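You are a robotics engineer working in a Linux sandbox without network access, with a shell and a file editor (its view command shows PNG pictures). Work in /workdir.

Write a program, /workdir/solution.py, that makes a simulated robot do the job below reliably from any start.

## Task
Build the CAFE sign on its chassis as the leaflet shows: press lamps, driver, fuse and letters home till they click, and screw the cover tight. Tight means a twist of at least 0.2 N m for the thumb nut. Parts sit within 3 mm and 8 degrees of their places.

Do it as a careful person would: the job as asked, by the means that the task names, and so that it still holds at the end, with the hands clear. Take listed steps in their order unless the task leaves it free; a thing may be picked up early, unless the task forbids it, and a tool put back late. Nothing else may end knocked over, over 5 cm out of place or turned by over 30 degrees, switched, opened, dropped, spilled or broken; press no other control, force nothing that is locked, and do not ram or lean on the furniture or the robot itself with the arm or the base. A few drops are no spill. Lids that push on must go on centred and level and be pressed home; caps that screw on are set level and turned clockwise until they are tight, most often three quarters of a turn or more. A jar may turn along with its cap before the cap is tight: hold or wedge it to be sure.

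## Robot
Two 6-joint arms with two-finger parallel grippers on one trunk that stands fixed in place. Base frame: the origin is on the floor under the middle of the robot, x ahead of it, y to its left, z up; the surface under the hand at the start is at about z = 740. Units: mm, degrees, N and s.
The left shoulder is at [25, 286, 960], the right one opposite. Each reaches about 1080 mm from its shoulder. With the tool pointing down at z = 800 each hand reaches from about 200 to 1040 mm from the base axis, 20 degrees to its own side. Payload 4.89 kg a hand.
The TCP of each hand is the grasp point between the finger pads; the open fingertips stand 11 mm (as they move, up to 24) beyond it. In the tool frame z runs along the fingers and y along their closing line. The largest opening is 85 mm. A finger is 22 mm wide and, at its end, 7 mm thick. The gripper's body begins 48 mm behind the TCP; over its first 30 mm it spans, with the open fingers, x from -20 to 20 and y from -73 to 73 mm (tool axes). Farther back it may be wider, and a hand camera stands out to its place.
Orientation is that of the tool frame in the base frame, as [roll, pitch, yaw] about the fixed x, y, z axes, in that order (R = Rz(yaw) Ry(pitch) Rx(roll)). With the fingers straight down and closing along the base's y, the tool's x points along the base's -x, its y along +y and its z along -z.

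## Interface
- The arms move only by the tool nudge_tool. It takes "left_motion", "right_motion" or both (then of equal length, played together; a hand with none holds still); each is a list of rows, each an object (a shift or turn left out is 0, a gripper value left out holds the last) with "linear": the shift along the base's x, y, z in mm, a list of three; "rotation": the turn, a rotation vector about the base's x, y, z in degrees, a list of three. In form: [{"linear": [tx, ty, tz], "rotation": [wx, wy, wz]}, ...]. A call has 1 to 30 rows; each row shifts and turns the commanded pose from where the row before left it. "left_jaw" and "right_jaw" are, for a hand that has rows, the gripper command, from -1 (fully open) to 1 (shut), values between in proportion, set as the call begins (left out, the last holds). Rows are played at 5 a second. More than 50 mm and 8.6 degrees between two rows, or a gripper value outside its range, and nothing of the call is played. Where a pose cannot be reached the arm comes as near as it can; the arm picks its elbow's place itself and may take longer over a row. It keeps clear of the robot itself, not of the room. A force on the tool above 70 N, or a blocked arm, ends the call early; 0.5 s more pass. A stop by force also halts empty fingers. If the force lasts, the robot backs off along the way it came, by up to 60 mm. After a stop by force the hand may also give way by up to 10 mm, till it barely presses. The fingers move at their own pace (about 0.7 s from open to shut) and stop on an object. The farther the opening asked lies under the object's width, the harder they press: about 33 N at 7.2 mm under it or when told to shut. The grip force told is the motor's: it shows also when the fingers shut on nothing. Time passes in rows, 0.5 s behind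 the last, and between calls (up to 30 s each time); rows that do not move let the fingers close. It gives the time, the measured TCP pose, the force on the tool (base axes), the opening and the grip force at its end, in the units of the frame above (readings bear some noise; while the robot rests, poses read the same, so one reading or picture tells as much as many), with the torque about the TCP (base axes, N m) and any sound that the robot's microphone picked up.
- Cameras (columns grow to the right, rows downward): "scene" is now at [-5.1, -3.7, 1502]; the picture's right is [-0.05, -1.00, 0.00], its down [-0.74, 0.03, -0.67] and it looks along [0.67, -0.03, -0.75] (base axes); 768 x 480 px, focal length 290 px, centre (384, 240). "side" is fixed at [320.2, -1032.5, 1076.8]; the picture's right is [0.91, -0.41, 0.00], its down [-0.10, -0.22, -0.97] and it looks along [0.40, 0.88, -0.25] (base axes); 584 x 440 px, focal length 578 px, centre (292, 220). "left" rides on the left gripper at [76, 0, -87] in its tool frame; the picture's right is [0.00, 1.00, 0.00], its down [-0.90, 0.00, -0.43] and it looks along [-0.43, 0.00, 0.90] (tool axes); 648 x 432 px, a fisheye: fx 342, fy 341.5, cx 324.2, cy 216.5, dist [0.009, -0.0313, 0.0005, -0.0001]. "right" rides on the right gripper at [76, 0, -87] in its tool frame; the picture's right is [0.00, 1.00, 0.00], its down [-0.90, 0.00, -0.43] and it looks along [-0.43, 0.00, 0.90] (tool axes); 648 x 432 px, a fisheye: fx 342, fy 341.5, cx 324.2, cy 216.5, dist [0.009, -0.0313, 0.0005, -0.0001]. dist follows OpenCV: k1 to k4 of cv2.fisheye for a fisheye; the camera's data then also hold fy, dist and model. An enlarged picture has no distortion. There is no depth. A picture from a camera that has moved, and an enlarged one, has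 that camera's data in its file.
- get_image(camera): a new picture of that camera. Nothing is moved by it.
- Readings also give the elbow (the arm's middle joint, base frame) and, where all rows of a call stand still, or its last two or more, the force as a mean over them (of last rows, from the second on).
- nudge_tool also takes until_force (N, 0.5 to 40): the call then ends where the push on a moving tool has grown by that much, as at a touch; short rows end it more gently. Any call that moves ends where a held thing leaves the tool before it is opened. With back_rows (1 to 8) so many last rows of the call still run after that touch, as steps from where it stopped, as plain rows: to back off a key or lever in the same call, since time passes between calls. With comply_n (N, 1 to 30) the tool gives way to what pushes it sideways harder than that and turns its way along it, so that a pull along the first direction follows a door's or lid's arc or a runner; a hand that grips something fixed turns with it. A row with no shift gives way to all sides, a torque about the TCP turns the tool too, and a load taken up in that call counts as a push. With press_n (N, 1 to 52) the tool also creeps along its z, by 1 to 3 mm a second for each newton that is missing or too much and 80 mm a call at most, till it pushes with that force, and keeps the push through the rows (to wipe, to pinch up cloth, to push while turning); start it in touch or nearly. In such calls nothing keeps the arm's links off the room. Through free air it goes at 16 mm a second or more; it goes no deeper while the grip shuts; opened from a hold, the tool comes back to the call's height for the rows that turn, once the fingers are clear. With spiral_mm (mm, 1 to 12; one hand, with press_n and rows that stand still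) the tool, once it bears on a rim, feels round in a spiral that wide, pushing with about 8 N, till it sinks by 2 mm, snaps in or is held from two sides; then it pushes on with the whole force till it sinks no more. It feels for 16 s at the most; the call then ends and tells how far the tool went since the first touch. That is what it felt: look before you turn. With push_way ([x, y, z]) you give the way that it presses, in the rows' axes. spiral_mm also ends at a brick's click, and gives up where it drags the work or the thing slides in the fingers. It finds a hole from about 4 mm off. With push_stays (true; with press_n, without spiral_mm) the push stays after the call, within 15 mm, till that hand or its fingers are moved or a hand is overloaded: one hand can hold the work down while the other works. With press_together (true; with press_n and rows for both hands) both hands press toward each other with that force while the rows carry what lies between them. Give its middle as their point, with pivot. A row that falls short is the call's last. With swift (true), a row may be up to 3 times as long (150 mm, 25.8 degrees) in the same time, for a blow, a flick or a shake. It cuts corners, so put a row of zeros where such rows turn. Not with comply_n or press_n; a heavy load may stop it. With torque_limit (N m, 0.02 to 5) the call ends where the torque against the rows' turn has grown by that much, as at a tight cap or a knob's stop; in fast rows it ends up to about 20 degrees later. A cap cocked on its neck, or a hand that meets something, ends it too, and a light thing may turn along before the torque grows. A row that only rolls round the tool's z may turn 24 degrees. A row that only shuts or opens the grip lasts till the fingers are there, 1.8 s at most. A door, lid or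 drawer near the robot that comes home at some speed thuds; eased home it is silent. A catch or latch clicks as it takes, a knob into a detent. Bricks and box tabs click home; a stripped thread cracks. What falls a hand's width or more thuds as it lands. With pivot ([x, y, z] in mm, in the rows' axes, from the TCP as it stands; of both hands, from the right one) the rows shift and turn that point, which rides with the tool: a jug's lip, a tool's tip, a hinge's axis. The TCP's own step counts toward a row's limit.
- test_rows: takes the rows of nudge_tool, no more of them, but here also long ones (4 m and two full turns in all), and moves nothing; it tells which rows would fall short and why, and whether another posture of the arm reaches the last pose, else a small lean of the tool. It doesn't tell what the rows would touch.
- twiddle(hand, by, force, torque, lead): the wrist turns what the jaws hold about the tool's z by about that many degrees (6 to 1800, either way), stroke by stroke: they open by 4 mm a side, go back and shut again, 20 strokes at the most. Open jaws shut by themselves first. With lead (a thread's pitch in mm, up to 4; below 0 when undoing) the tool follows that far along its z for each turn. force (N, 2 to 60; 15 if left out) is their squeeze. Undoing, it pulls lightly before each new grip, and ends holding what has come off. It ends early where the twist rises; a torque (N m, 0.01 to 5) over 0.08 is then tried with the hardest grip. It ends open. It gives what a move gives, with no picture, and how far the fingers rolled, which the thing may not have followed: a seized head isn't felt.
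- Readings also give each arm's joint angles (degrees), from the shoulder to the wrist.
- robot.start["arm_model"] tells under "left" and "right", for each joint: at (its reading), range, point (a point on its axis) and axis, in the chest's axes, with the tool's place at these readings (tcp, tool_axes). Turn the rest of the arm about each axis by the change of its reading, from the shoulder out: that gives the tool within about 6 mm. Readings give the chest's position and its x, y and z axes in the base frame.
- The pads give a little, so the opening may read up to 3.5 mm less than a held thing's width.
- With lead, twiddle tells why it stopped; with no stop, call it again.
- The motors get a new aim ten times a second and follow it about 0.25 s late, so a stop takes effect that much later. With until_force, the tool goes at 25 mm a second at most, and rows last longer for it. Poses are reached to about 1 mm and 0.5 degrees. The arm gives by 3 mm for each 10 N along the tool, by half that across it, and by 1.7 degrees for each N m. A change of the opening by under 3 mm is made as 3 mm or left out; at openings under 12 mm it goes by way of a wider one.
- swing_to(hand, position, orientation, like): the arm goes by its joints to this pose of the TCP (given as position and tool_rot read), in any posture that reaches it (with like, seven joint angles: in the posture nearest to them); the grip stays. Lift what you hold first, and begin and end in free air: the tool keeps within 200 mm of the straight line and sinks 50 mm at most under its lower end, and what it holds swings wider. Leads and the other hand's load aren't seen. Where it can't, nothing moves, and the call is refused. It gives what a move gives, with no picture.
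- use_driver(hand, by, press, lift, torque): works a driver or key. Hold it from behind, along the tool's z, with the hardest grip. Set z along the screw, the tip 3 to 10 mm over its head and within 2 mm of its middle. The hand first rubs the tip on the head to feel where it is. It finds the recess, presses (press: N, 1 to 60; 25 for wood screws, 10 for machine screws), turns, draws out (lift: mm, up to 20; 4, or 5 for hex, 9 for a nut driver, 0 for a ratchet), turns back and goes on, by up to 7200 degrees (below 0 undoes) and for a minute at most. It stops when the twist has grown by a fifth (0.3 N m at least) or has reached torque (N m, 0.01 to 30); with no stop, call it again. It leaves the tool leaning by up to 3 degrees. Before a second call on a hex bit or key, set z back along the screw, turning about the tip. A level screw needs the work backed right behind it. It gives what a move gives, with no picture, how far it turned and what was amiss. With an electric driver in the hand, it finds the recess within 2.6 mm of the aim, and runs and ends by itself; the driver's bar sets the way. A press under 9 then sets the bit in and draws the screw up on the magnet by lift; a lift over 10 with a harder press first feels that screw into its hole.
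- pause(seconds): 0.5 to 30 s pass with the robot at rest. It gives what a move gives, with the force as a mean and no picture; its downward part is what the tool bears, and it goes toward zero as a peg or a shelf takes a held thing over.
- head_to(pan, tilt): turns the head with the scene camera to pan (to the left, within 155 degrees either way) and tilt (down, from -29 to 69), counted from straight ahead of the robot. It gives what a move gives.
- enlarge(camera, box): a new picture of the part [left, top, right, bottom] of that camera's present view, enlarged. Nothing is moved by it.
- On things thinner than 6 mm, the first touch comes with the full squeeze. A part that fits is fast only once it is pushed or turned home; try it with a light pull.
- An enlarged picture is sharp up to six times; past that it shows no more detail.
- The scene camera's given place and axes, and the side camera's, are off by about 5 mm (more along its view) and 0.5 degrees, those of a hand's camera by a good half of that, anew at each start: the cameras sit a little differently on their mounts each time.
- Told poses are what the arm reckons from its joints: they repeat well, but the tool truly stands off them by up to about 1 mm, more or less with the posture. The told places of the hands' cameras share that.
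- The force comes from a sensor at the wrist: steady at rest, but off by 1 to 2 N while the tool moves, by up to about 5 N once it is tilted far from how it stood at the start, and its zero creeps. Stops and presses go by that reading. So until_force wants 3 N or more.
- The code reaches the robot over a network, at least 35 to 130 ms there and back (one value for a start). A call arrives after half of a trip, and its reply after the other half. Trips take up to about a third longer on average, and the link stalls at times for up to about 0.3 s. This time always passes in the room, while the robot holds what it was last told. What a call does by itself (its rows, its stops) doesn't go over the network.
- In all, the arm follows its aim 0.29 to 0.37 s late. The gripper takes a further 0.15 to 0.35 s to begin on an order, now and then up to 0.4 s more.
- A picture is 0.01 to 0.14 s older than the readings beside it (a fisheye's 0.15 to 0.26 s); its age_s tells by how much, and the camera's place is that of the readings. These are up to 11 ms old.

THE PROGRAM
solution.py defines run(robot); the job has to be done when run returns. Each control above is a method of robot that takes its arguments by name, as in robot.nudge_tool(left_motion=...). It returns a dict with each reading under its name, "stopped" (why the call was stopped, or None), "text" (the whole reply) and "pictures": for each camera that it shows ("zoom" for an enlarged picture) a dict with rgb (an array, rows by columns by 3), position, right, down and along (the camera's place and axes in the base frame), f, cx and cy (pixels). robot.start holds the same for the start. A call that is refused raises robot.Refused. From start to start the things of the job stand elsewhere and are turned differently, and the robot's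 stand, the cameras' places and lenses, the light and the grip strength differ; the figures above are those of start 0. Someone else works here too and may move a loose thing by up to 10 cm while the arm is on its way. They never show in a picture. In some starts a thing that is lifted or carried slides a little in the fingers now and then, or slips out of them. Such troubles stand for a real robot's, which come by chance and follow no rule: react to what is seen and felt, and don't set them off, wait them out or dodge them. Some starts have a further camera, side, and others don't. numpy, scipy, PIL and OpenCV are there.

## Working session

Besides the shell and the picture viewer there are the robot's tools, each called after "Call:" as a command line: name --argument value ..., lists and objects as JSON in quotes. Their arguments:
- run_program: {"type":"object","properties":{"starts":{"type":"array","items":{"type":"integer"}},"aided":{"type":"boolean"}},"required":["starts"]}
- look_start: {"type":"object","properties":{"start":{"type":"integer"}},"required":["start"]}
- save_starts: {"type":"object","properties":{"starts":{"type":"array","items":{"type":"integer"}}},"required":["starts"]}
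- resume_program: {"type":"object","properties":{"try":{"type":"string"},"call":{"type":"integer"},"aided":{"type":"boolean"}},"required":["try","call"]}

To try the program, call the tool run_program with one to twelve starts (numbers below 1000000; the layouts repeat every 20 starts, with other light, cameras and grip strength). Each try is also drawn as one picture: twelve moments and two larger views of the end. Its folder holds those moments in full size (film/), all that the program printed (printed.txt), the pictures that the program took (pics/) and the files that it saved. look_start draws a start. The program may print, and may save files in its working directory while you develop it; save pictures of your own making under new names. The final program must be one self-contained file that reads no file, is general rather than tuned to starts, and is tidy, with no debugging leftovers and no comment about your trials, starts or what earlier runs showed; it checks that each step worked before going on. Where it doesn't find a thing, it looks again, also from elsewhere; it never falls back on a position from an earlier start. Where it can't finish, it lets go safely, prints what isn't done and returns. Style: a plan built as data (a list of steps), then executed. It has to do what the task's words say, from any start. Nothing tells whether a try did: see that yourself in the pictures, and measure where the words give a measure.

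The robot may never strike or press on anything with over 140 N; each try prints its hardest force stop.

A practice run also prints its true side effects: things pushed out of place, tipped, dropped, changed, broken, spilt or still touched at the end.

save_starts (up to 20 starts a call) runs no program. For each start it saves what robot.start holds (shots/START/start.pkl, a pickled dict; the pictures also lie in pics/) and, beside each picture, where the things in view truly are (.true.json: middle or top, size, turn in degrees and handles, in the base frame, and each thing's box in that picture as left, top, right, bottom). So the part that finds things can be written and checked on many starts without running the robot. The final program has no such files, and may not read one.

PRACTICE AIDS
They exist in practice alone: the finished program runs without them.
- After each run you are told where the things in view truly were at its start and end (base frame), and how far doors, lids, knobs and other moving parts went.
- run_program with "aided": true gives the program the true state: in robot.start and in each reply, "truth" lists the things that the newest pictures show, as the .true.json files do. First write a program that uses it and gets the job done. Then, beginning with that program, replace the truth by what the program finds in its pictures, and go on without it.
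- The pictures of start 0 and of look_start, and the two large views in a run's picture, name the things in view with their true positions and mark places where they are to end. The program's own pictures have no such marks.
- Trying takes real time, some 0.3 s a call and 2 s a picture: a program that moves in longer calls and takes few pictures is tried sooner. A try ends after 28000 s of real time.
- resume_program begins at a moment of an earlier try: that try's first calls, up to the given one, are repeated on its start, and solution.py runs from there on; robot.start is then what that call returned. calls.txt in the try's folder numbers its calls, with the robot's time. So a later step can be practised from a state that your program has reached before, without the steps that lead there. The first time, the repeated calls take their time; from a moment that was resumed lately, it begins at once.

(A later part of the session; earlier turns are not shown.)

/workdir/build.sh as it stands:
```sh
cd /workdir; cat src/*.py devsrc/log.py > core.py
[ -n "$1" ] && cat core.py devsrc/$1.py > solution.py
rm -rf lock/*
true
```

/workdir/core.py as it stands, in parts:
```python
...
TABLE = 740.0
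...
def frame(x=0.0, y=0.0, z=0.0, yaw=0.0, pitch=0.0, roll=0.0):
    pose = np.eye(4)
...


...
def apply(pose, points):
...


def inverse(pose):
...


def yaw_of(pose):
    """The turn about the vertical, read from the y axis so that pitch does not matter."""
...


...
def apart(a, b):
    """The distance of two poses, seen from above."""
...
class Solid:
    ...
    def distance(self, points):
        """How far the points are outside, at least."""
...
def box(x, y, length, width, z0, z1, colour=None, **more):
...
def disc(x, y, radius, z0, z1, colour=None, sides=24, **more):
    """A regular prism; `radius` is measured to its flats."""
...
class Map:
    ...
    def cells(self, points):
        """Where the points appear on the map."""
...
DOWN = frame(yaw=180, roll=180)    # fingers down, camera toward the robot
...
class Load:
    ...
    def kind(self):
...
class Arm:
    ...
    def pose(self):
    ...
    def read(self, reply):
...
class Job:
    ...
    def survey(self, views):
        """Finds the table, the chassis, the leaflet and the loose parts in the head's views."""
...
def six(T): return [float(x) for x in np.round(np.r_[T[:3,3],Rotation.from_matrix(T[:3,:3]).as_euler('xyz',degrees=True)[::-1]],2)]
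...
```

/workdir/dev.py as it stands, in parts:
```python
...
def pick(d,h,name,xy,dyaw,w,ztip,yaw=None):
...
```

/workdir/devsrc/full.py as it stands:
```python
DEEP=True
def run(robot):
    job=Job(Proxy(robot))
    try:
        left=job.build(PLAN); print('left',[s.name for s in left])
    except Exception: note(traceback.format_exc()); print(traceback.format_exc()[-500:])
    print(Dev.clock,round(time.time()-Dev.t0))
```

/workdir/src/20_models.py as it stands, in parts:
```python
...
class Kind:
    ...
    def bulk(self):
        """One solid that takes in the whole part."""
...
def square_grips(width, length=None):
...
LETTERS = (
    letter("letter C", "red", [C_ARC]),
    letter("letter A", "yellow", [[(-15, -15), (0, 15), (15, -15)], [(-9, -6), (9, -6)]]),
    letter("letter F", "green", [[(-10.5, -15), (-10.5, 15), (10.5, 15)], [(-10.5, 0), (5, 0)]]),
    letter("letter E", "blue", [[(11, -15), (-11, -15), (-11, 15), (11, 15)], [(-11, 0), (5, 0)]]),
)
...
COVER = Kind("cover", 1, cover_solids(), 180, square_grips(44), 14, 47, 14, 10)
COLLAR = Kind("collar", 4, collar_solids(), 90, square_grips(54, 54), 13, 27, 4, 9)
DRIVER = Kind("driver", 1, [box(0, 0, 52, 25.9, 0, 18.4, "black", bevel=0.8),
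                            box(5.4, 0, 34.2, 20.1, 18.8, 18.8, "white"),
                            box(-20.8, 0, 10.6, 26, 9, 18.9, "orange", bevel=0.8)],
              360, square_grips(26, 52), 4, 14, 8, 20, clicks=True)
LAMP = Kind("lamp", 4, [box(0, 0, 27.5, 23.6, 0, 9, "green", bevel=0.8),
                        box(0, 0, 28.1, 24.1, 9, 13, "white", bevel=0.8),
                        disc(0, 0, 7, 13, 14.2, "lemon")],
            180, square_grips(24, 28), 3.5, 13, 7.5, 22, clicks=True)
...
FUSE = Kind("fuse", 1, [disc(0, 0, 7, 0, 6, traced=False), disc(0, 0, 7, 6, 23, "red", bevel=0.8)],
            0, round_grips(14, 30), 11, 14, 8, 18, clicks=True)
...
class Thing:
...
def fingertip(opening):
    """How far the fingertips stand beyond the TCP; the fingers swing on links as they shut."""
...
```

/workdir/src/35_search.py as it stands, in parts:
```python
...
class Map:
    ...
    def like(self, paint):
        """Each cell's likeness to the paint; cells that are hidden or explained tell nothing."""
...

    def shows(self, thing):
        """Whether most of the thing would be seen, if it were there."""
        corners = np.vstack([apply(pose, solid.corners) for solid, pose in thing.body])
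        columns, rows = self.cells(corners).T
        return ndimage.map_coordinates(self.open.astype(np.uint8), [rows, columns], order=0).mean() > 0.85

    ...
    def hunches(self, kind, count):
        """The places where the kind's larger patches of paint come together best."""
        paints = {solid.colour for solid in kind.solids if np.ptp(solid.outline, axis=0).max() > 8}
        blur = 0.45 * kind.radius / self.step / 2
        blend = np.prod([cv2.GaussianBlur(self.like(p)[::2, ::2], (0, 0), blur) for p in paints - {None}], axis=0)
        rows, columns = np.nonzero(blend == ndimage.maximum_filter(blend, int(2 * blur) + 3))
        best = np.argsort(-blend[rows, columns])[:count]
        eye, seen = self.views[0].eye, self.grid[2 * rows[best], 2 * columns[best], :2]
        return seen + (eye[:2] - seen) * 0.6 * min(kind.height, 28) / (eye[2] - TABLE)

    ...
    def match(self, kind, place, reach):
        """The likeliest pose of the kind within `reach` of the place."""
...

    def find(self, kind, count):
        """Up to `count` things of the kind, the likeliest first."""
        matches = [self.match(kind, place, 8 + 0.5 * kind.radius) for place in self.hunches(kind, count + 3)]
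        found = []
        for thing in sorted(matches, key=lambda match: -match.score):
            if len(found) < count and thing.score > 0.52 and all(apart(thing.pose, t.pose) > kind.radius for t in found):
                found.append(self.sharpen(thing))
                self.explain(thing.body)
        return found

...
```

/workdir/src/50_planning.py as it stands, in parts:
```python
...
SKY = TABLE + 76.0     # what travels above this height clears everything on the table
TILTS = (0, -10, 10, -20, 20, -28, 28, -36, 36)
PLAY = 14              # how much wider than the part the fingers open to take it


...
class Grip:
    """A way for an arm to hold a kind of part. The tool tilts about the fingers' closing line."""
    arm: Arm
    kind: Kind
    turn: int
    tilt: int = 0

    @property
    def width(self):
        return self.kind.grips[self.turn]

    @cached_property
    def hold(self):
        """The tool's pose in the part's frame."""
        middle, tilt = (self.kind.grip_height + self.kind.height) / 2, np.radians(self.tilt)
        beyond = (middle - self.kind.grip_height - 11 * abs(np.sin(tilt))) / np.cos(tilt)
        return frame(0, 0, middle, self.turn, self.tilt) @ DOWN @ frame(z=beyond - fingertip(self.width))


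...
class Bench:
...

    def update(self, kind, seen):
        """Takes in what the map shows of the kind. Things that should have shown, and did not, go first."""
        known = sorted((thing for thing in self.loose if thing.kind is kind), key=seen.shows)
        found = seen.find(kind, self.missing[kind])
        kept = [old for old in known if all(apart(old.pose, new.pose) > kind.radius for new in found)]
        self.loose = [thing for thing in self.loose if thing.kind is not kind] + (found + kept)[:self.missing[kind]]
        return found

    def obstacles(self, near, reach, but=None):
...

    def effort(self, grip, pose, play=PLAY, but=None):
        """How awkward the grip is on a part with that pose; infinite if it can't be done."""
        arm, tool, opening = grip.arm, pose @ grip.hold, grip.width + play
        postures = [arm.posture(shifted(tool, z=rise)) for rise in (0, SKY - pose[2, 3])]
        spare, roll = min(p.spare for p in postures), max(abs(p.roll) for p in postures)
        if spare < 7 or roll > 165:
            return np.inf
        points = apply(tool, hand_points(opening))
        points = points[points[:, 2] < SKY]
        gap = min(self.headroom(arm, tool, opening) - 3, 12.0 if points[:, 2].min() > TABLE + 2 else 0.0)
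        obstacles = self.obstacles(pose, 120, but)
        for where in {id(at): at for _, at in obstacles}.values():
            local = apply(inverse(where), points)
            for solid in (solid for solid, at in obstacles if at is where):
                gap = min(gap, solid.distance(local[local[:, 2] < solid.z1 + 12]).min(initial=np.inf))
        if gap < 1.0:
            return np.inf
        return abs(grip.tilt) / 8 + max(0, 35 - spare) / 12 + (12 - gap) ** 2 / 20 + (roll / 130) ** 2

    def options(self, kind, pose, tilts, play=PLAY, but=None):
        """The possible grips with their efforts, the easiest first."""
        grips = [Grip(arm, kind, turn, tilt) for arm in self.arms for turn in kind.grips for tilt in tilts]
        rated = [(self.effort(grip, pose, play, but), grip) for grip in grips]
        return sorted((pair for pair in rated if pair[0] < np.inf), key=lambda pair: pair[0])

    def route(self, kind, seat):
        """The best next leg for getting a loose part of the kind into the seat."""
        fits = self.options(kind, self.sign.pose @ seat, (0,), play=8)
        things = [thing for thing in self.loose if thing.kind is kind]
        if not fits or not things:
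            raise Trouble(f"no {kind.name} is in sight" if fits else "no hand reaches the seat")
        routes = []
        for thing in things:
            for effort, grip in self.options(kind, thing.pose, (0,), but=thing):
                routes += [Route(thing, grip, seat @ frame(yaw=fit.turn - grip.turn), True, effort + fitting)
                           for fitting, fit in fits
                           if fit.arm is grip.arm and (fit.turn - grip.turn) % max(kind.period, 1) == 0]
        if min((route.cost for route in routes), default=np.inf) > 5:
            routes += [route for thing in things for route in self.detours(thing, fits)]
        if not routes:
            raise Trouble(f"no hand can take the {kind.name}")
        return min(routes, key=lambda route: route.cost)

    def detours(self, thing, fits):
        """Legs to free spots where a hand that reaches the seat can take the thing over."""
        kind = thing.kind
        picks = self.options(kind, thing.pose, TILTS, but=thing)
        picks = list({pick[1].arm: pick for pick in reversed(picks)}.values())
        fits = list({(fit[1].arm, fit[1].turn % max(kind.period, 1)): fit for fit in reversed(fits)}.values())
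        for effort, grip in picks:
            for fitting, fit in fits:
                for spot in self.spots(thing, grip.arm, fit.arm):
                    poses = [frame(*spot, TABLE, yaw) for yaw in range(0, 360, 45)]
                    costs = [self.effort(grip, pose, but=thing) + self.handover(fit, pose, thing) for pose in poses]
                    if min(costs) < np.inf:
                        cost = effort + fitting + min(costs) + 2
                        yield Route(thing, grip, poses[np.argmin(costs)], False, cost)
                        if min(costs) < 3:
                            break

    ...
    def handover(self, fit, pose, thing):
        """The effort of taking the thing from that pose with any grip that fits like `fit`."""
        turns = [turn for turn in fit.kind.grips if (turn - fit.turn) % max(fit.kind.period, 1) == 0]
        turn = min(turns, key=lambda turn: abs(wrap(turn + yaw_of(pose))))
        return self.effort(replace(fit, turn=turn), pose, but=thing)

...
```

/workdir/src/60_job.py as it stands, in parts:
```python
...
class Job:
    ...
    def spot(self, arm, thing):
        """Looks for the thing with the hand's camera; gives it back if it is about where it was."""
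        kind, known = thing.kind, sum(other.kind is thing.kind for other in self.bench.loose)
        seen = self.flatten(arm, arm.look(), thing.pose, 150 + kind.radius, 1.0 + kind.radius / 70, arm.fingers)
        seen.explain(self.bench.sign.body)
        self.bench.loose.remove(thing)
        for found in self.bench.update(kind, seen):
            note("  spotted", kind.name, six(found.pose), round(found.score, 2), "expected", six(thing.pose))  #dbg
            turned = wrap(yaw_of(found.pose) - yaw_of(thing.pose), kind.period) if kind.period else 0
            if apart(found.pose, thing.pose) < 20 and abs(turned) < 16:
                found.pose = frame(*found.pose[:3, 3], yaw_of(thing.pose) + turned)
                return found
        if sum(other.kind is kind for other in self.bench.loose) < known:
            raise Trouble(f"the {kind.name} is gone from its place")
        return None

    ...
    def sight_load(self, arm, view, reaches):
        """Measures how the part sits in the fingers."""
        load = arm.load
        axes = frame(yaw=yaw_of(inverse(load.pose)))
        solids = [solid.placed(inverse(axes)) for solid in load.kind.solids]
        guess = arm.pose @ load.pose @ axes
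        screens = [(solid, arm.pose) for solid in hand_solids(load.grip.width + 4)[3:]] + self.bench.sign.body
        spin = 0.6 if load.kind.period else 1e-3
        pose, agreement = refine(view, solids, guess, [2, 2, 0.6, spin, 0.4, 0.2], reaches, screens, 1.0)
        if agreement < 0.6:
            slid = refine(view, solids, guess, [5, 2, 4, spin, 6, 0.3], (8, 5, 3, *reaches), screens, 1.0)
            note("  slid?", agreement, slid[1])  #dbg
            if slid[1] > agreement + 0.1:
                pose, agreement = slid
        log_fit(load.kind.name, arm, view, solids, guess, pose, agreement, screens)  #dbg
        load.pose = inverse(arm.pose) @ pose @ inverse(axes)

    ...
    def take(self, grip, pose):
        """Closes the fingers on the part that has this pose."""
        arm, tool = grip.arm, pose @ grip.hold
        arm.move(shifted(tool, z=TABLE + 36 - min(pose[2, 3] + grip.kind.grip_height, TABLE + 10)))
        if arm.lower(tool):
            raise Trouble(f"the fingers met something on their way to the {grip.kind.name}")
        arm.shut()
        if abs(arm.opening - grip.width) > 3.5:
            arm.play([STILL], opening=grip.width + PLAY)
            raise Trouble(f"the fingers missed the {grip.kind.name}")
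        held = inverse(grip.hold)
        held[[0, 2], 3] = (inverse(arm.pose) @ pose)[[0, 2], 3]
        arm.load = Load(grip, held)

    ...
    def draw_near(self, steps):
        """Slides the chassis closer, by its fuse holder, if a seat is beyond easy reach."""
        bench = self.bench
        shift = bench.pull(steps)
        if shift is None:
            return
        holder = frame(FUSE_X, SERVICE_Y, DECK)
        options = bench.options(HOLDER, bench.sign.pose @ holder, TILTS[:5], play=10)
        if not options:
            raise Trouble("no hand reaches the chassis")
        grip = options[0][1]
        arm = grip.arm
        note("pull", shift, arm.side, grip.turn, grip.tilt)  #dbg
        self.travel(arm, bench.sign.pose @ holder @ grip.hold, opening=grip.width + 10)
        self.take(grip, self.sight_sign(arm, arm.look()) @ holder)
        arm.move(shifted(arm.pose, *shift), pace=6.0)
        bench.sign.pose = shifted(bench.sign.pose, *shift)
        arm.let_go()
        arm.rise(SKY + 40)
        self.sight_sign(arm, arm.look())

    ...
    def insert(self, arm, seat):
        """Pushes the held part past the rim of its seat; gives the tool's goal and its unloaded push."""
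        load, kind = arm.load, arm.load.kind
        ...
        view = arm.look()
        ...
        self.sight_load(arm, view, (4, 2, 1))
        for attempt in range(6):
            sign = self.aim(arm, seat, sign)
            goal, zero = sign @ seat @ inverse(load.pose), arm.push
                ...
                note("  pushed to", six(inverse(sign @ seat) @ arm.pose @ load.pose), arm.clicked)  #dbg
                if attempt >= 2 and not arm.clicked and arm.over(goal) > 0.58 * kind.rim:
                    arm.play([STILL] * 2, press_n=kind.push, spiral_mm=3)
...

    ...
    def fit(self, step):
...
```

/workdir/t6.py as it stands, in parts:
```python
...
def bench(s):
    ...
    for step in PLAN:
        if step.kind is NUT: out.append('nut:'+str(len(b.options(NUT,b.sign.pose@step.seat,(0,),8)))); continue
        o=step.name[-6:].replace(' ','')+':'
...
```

```bash
cd /workdir; python3 - <<'E'
p='src/20_models.py'; s=open(p).read()
s=s.replace('box(0, 0, 27.5, 23.6, 0, 9, "green"','box(0, 0, 27.4, 23.4, 0, 9.3, "green"').replace('box(0, 0, 28.1, 24.1, 9, 13, "white"','box(0, 0, 28, 24, 9.3, 13.3, "white"').replace('disc(0, 0, 7, 13, 14.2','disc(0, 0, 6.9, 13.3, 14.2')
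open(p,'w').write(s)
E
sh build.sh; python3 t16.py lamp; cat > t17.py <<'E'
# can a randomly moved part still be taken?
from t6 import *
import collections
rng=np.random.default_rng(0); bad=collections.Counter(); n=collections.Counter(); L=[]
for s in map(int,sys.argv[1:]):
    b=bench(s); order={k:i for i,k in enumerate([LAMP,DRIVER,FUSE,COLLAR,*LETTERS,COVER])}; allt=list(b.loose)
    for t in allt:
        b.loose=[o for o in allt if order[o.kind]>=order[t.kind]]; p0=t.pose
        for i in range(3):
            for j in range(50):
                a=rng.uniform(0,2*np.pi); r=rng.uniform(60,100); p=frame(p0[0,3]+r*np.cos(a),p0[1,3]+r*np.sin(a),TABLE,yaw_of(p0)+rng.uniform(-30,30))
                c=apply(p,t.kind.bulk.corners); c[:,2]=TABLE+3
                cell=b.room.survey.cells(c).astype(int).clip(0,np.array(b.room.inland.shape[::-1])-1)
                if b.room.inland[cell[:,1],cell[:,0]].min()<5: continue
                if min([s_.distance(apply(inverse(at),np.vstack([c,c.mean(0)]))).min() for s_,at in b.obstacles(p,150,but=t)]+[99])>8: break
            else: continue
            t.pose=p; n[t.kind.name[:6]]+=1
            if not b.picks(t): bad[t.kind.name[:6]]+=1; L.append((s,t.kind.name,six(p)[:4]))
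        t.pose=p0
print(n,bad); print(*L,sep='\n')
E
python3 - <<'E'
p='/workdir/src/50_planning.py'; s=open(p).read()
s=s.replace('''    def route(self, kind, seat):''','''    def picks(self, thing):
        """The ways to take the thing off the table."""
        return self.options(thing.kind, thing.pose, TILTS, but=thing)

    def route(self, kind, seat):''').replace("picks = self.options(kind, thing.pose, TILTS, but=thing)\n        picks = list({pick[1].arm: pick for pick in reversed(picks)}.values())","picks = list({pick[1].arm: pick for pick in reversed(self.picks(thing))}.values())")
open(p,'w').write(s)
E
sh build.sh; (time python3 t17.py 0 1 2 3 4 5 6 7 8 9 > /tmp/a.txt) 2>&1 | grep real & python3 t17.py 10 11 12 13 14 15 16 17 18 19 > /tmp/b.txt; wait; cat /tmp/a.txt /tmp/b.txt
```

```text
lamp F0.70/0.72 x1.1 z-0.1|x1.3 z-0.6 p0.7 ; 0.67/0.68 x0.0 z0.3|x-0.6 z1.0 p1.2 ; 0.70/0.69 x-0.1 z0.3|x-0.7 z0.9 p1.1 ; 0.69/0.71 x-0.1 z0.2|x-0.3 z0.5 p0.0 ; F0.61/0.70 x1.1 z-0.2|x1.5 z-1.8 p3.3 ; 0.68/0.67 x0.2 z0.4|x-0.5 z1.0 p1.8 ; 0.75/0.72 x0.1 z0.3|x-0.8 z1.2 p1.4 ; 0.65/0.65 x0.4 z0.4|x-0.0 z0.9 p0.0 ; F0.68/0.70 x0.1 z-0.1|x0.4 z-1.6 p2.7 ; 0.84/0.82 x-0.1 z0.1|x-0.8 z0.9 p1.2 ; 0.75/0.73 x0.2 z0.3|x-0.6 z1.2 p1.5 ; 0.81/0.81 x-0.0 z-0.0|x-0.1 z0.1 p0.2 ; F0.68/0.68 x0.3 z-0.1|x0.6 z-1.3 p1.8 ; 0.75/0.75 x-0.7 z0.1|x-1.2 z0.7 p0.7 ; 0.80/0.79 x-0.6 z0.1|x-1.0 z0.7 p0.7 ; 0.80/0.79 x-0.2 z0.2|x-0.7 z0.7 p0.6 ; 0.80/0.81 x-0.2 z0.2|x-0.4 z0.4 p-0.0 ; F0.67/0.69 x-1.6 z-0.2|x-1.1 z-1.5 p1.3 ; 0.75/0.75 x-0.1 z0.2|x-0.5 z0.7 p0.3 ; 0.79/0.78 x0.4 z0.2|x0.3 z0.6 p-0.7 ; F0.62/0.70 x-0.8 z-0.2|x-0.3 z-1.5 p1.7 ; 0.66/0.62 x-0.0 z0.1|x-0.6 z0.2 p1.7 ; 0.65/0.64 x-0.1 z0.0|x-0.0 z-0.0 p-0.1 ; F0.66/0.68 x-1.3 z-0.2|x-0.9 z-1.3 p0.9 ; 0.84/0.84 x-0.1 z0.1|x-0.4 z0.4 p0.4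 ; 0.79/0.80 x0.3 z0.1|x0.4 z0.0 p-0.3 ; F0.62/0.66 x-0.1 z-0.2|x0.4 z-1.5 p1.1 ; 0.84/0.83 x0.1 z0.3|x-0.4 z0.8 p0.7 ; 0.84/0.83 x0.3 z0.4|x-0.4 z1.2 p0.7 ; 0.69/0.83 x0.4 z0.1|x0.2 z0.9 p-1.1 ; 0.62/0.78 x0.3 z0.1|x0.7 z1.1 p-3.5 ; 0.60/0.72 x0.2 z0.0|x0.7 z0.8 p-3.5 ; 0.63/0.70 x0.3 z0.1|x0.5 z1.6 p-3.5 ; F0.65/0.62 x-2.2 z-0.3|x-1.8 z-1.3 p1.1 ; 0.85/0.85 x-0.1 z0.3|x-0.5 z0.7 p0.3 ; 0.70/0.79 x-0.0 z0.2|x-0.1 z0.7 p-0.6 ; 0.69/0.84 x0.1 z-0.0|x0.1 z0.8 p-1.8 ; 0.62/0.83 x0.5 z0.1|x0.6 z1.1 p-2.6 ; F0.50/0.54 x-1.4 z-0.2|x-0.5 z-2.1 p0.8 ; 0.57/0.57 x0.1 z0.0|x-0.1 z-0.3 p2.4 ; 0.61/0.61 x0.4 z0.2|x0.3 z0.4 p0.1 ; F0.76/0.69 x-1.3 z0.1|x-2.0 z1.0 p0.4 ; 0.83/0.82 x-0.5 z0.2|x-1.1 z0.8 p0.7 ; 0.79/0.81 x-0.3 z0.2|x-0.5 z0.5 p-0.1 ; F0.76/0.76 x0.1 z0.0|x-0.2 z-0.1 p1.8 ; 0.84/0.84 x-0.5 z0.5|x-1.2 z1.4 p0.3 ; 0.77/0.77 x-0.5 z0.3|x-0.5 z0.4 p-0.6 ; F0.77/0.78 x-1.1 z-0.1|x-1.3 z-0.1 p0.9 ; 0.84/0.82 x0.1 z0.4|x-0.6 z1.2 p0.6 ; 0.82/0.82 x0.5 z0.2|x0.4 z0.5 p-0.6
real	0m54.473s
Counter({'collar': 120, 'lamp': 120, 'letter': 120, 'cover': 30, 'driver': 30, 'fuse': 30}) Counter({'collar': 2, 'lamp': 2, 'cover': 1})
(2, 'collar', [1107.09, 198.03, 740.0, -13.04])
(3, 'collar', [1053.59, 202.23, 740.0, -151.96])
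(3, 'lamp', [718.04, 157.83, 740.0, -136.78])
(5, 'cover', [973.96, 252.79, 740.0, -120.32])
(8, 'lamp', [846.74, -85.08, 740.0, 40.34])
Counter({'collar': 120, 'lamp': 120, 'letter': 120, 'cover': 30, 'driver': 30, 'fuse': 30}) Counter({'collar': 2, 'lamp': 2, 'letter': 1})
(11, 'collar', [829.08, 249.96, 740.0, 54.21])
(12, 'lamp', [1001.89, 133.2, 740.0, -171.01])
(14, 'letter E', [1009.23, -126.76, 740.0, 167.21])
(15, 'lamp', [566.92, -0.1, 740.0, -70.35])
(17, 'collar', [1025.13, 234.89, 740.0, -178.88])
```

```bash
cd /workdir; python3 - <<'E'
p='/workdir/src/50_planning.py'; s=open(p).read()
s=s.replace('''TILTS = (0, -10, 10, -20, 20, -28, 28, -36, 36)
PLAY = 14              # how much wider than the part the fingers open to take it
''','''TILTS = (0, -10, 10, -20, 20, -28, 28, -36, 36)
CANT = 17
''')
s=s.replace('''    """A way for an arm to hold a kind of part. The tool tilts about the fingers' closing line."""
    arm: Arm
    kind: Kind
    turn: int
    tilt: int = 0

    @property
    def width(self):
        return self.kind.grips[self.turn]

    @cached_property
    def hold(self):
        """The tool's pose in the part's frame."""
        middle, tilt = (self.kind.grip_height + self.kind.height) / 2, np.radians(self.tilt)
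        beyond = (middle - self.kind.grip_height - 11 * abs(np.sin(tilt))) / np.cos(tilt)
        return frame(0, 0, middle, self.turn, self.tilt) @ DOWN @ frame(z=beyond - fingertip(self.width))
''','''    """A way for an arm to hold a kind of part."""
    arm: Arm
    kind: Kind
    turn: int
    tilt: int = 0     # about the fingers' closing line
    cant: int = 0     # across it, so that one finger stands higher than the other
    play: int = 14    # how much wider than the part the fingers open

    @property
    def width(self):
        return self.kind.grips[self.turn]

    @property
    def opening(self):
        return self.width + self.play

    @cached_property
    def hold(self):
        """The tool's pose in the part's frame."""
        tilt, cant = np.radians([self.tilt, self.cant])
        tips = 5 + self.width / 2 * abs(np.sin(cant)) if self.cant else self.kind.grip_height
        middle = (tips + self.kind.height) / 2
        beyond = (middle - tips - 11 * abs(np.sin(tilt))) / np.cos(tilt) / np.cos(cant)
        return frame(0, 0, middle, self.turn, self.tilt, self.cant) @ DOWN @ frame(z=beyond - fingertip(self.width))
''')
s=s.replace('''    def effort(self, grip, pose, play=PLAY, but=None):''','''    def effort(self, grip, pose, but=None):''').replace("pose @ grip.hold, grip.width + play","pose @ grip.hold, grip.opening")
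s=s.replace("return abs(grip.tilt) / 8 +","return abs(grip.tilt) / 8 + abs(grip.cant) / 4 +")
s=s.replace('''    def options(self, kind, pose, tilts, play=PLAY, but=None):
        """The possible grips with their efforts, the easiest first."""
        grips = [Grip(arm, kind, turn, tilt) for arm in self.arms for turn in kind.grips for tilt in tilts]
        rated = [(self.effort(grip, pose, play, but), grip) for grip in grips]''','''    def options(self, kind, pose, tilts=(0,), but=None, **manner):
        """The possible grips with their efforts, the easiest first."""
        grips = [Grip(arm, kind, turn, tilt, **manner) for arm in self.arms for turn in kind.grips for tilt in tilts]
        rated = [(self.effort(grip, pose, but), grip) for grip in grips]''')
s=s.replace('''        """The ways to take the thing off the table."""
        return self.options(thing.kind, thing.pose, TILTS, but=thing)
''','''        """The ways to take the thing off the table; awkward ones only if there are no others."""
        manners = [{}, {"play": 6}]
        if thing.kind.height - 12 > min(thing.kind.grips.values()) * np.sin(np.radians(CANT)):
            manners += [{"cant": CANT}, {"cant": -CANT}]
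        for index, manner in enumerate(manners):
            if found := self.options(thing.kind, thing.pose, TILTS + (-45, 45) * bool(index), thing, **manner):
                return found
        return []
''')
s=s.replace("self.options(kind, self.sign.pose @ seat, (0,), play=8)","self.options(kind, self.sign.pose @ seat, play=8)").replace("self.options(kind, thing.pose, (0,), but=thing)","self.options(kind, thing.pose, but=thing)")
s=s.replace("return self.effort(replace(fit, turn=turn), pose, but=thing)","return self.effort(Grip(fit.arm, fit.kind, turn), pose, but=thing)")
open(p,'w').write(s)
p='/workdir/src/60_job.py'; s=open(p).read()
s=s.replace("grip.width + PLAY","grip.opening").replace("opening=grip.width + 10","opening=grip.opening")
open(p,'w').write(s)
E
sed -i 's/b.options(NUT,b.sign.pose@step.seat,(0,),8)/b.options(NUT,b.sign.pose@step.seat,play=8)/' t6.py; grep -n PLAY src/*; sh build.sh; python3 t17.py 0 1 2 3 4 5 6 7 8 9 > /tmp/a.txt & python3 t17.py 10 11 12 13 14 15 16 17 18 19 > /tmp/b.txt; wait; cat /tmp/a.txt /tmp/b.txt; python3 - <<'E'
from t6 import *
b=bench(5); t=Thing(COVER,frame(1034,331,740,-110)); b.loose=[t]; print([(round(e,1),g.arm.side,g.turn,g.tilt,g.cant,g.play) for e,g in b.picks(t)])
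E
```

```text
Counter({'collar': 120, 'lamp': 120, 'letter': 120, 'cover': 30, 'driver': 30, 'fuse': 30}) Counter({'lamp': 1, 'cover': 1})
(3, 'lamp', [718.04, 157.83, 740.0, -136.78])
(5, 'cover', [973.96, 252.79, 740.0, -120.32])
Counter({'collar': 120, 'lamp': 120, 'letter': 120, 'cover': 30, 'driver': 30, 'fuse': 30}) Counter()

[(np.float64(6.9), 'left', 0, 0, 17, 14), (np.float64(7.3), 'left', 0, 10, 17, 14), (np.float64(7.9), 'left', 0, 20, 17, 14), (np.float64(11.7), 'left', 0, 28, 17, 14)]
```

```bash
cd /workdir; python3 - <<'E'
p='src/35_search.py'; s=open(p).read()
s=s.replace('''        blend = np.prod([cv2.GaussianBlur(self.like(p)[::2, ::2], (0, 0), blur) for p in paints - {None}], axis=0)
''','''        blend = np.prod([cv2.GaussianBlur(self.like(p)[::2, ::2], (0, 0), blur) + 0.03 for p in paints - {None}], axis=0)
''')
s=s.replace('''    def find(self, kind, count):
        """Up to `count` things of the kind, the likeliest first."""
        matches = [self.match(kind, place, 8 + 0.5 * kind.radius) for place in self.hunches(kind, count + 3)]
''','''    def find(self, kind, count, expected=()):
        """Up to `count` things of the kind, the likeliest first."""
        places = [*self.hunches(kind, count + 3), *(thing.pose[:2, 3] for thing in expected if self.shows(thing, 0.3))]
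        matches = [self.match(kind, place, 8 + 0.5 * kind.radius) for place in places]
''')
s=s.replace('''    def shows(self, thing):
        """Whether most of the thing would be seen, if it were there."""''','''    def shows(self, thing, share=0.85):
        """Whether that share of the thing would be seen, if it were there."""''').replace("order=0).mean() > 0.85","order=0).mean() > share")
open(p,'w').write(s)
p='src/50_planning.py'; s=open(p).read()
s=s.replace('''    def update(self, kind, seen):
        """Takes in what the map shows of the kind. Things that should have shown, and did not, go first."""
        known = sorted((thing for thing in self.loose if thing.kind is kind), key=seen.shows)
        found = seen.find(kind, self.missing[kind])
        kept = [old for old in known if all(apart(old.pose, new.pose) > kind.radius for new in found)]
''','''    def update(self, kind, seen, sought=None):
        """Takes in what the map shows of the kind. Things that should have shown, and did not, go first."""
        known = sorted((thing for thing in self.loose if thing.kind is kind), key=seen.shows)
        found = seen.find(kind, self.missing[kind], known)
        kept = [old for old in known if old is not sought and all(apart(old.pose, new.pose) > kind.radius for new in found)]
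''')
open(p,'w').write(s)
p='src/60_job.py'; s=open(p).read()
s=s.replace('''        self.bench.loose.remove(thing)
        for found in self.bench.update(kind, seen):''','''        for found in self.bench.update(kind, seen, thing):''')
s=s.replace("[2, 2, 0.6, spin, 0.4, 0.2]","[2, 2, 0.3, spin, 0.4, 0.2]")
s=s.replace("        if agreement < 0.6:\n            slid","        if agreement < 0.7:\n            slid").replace("slid[1] > agreement + 0.1:","slid[1] > agreement + 0.15:")
s=s.replace("for attempt in range(6):\n            sign = self.aim","for attempt in range(4):\n            sign = self.aim").replace("if attempt >= 2 and not","if attempt and not")
open(p,'w').write(s)
p='src/20_models.py'; s=open(p).read()
s=s.replace("360, square_grips(26, 52), 4, 14, 8, 20","360, square_grips(26, 52), 4, 13, 7, 20")
open(p,'w').write(s)
E
sh build.sh; python3 t9.py | head -8; cat t3.py | head -30
```

```text
[[ 656.57758935 -344.99274901]
 [ 500.2026605  -219.89280593]
 [ 512.23150118 -376.26773478]
 [ 726.3448653  -364.2388941 ]
 [ 719.12756089 -390.7023436 ]
 [ 731.15640157 -395.51387987]]
0.7227805256843567 [ 656.44 -346.26  740.     10.      0.      0.  ]
white [0.  0.  1.  1.  1.  0.6 0.  0.  0.  0.  0.  0.2 1.  1.  1.  0.  0. ]
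from dv import *
import json
np.set_printoptions(suppress=True,linewidth=150,precision=2)
NAME={'chassis':'sign chassis','cover':'driver cover','collar':'letter collar','lamp':'lamp module','driver':'lamp driver','fuse':'fuse cartridge'}
ground=np.array([[x,y,740.] for x in range(600,900,12) for y in range(-500,500,12)])
ims=[]
for s in (0,2,4,6,8,9,13,18):
    Z=zooms(f'009_start{s}'); L=layout(s); t=time.time()
    m=Map([View(load(z)) for z in Z[:3]],(450,-780),(1150,800),2.0,ground,[(x,frame(380,y,1150,180,0,180)) for y in (380,-380) for x in hand_solids(85)])
    t1=time.time()-t; out=[]
    im=(np.dstack([m.like('table'),m.like('white'),m.like('black')+m.like('slate')*.5])*255).clip(0,255).astype(np.uint8)
    room=Room(m)
    for kind in (CHASSIS,*PARTS):
        if kind is COVER: room.find_leaflet(); out.append(f'wall {room.wall} leaflet {six(room.leaflet[0][1])} {np.ptp(room.leaflet[0][0].outline,axis=0)}'); im[~m.open]//=2
        if kind is CHASSIS:
            c=Map(m.views,(450,-780),(1150,800),5.0,ground).match(CHASSIS,np.array([780.,0]),400); c=m.sharpen(m.match(CHASSIS,c.pose[:2,3],30)); m.explain(c.body)
        for th in ([c] if kind is CHASSIS else m.find(kind,kind.count+1)):
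            T=[x for x in L if x['name']==NAME.get(kind.name,'letter face')]
            x=min(T,key=lambda x:np.hypot(*(x['centre'][:2]-th.pose[:2,3]))); d=th.pose[:2,3]-x['centre'][:2]
            (th.score<.7 or kind is CHASSIS) and out.append(f"{kind.name[-6:]} {th.score:.2f} "+(f"({d[0]:.0f},{d[1]:.0f},{wrap(yaw_of(th.pose)-x['yaw'],kind.period or 1):.0f})" if np.hypot(*d)<30 else f'?{th.pose[:2,3].round()}'))
            cv2.circle(im,tuple(int(c) for c in m.cells(th.pose[:3,3])),3,(255,255,0),-1)
    print(s,round(t1,1),round(time.time()-t,1),'; '.join(out)); ims.append(im[::-1,::-1].transpose(1,0,2))
save(ims,2,.9)
```

```bash
cd /workdir; sed -i 's/^DEEP=True/DEEP=False/' devsrc/full.py; sh build.sh full; python3 -c "import solution"
```

```text
(no output)
```

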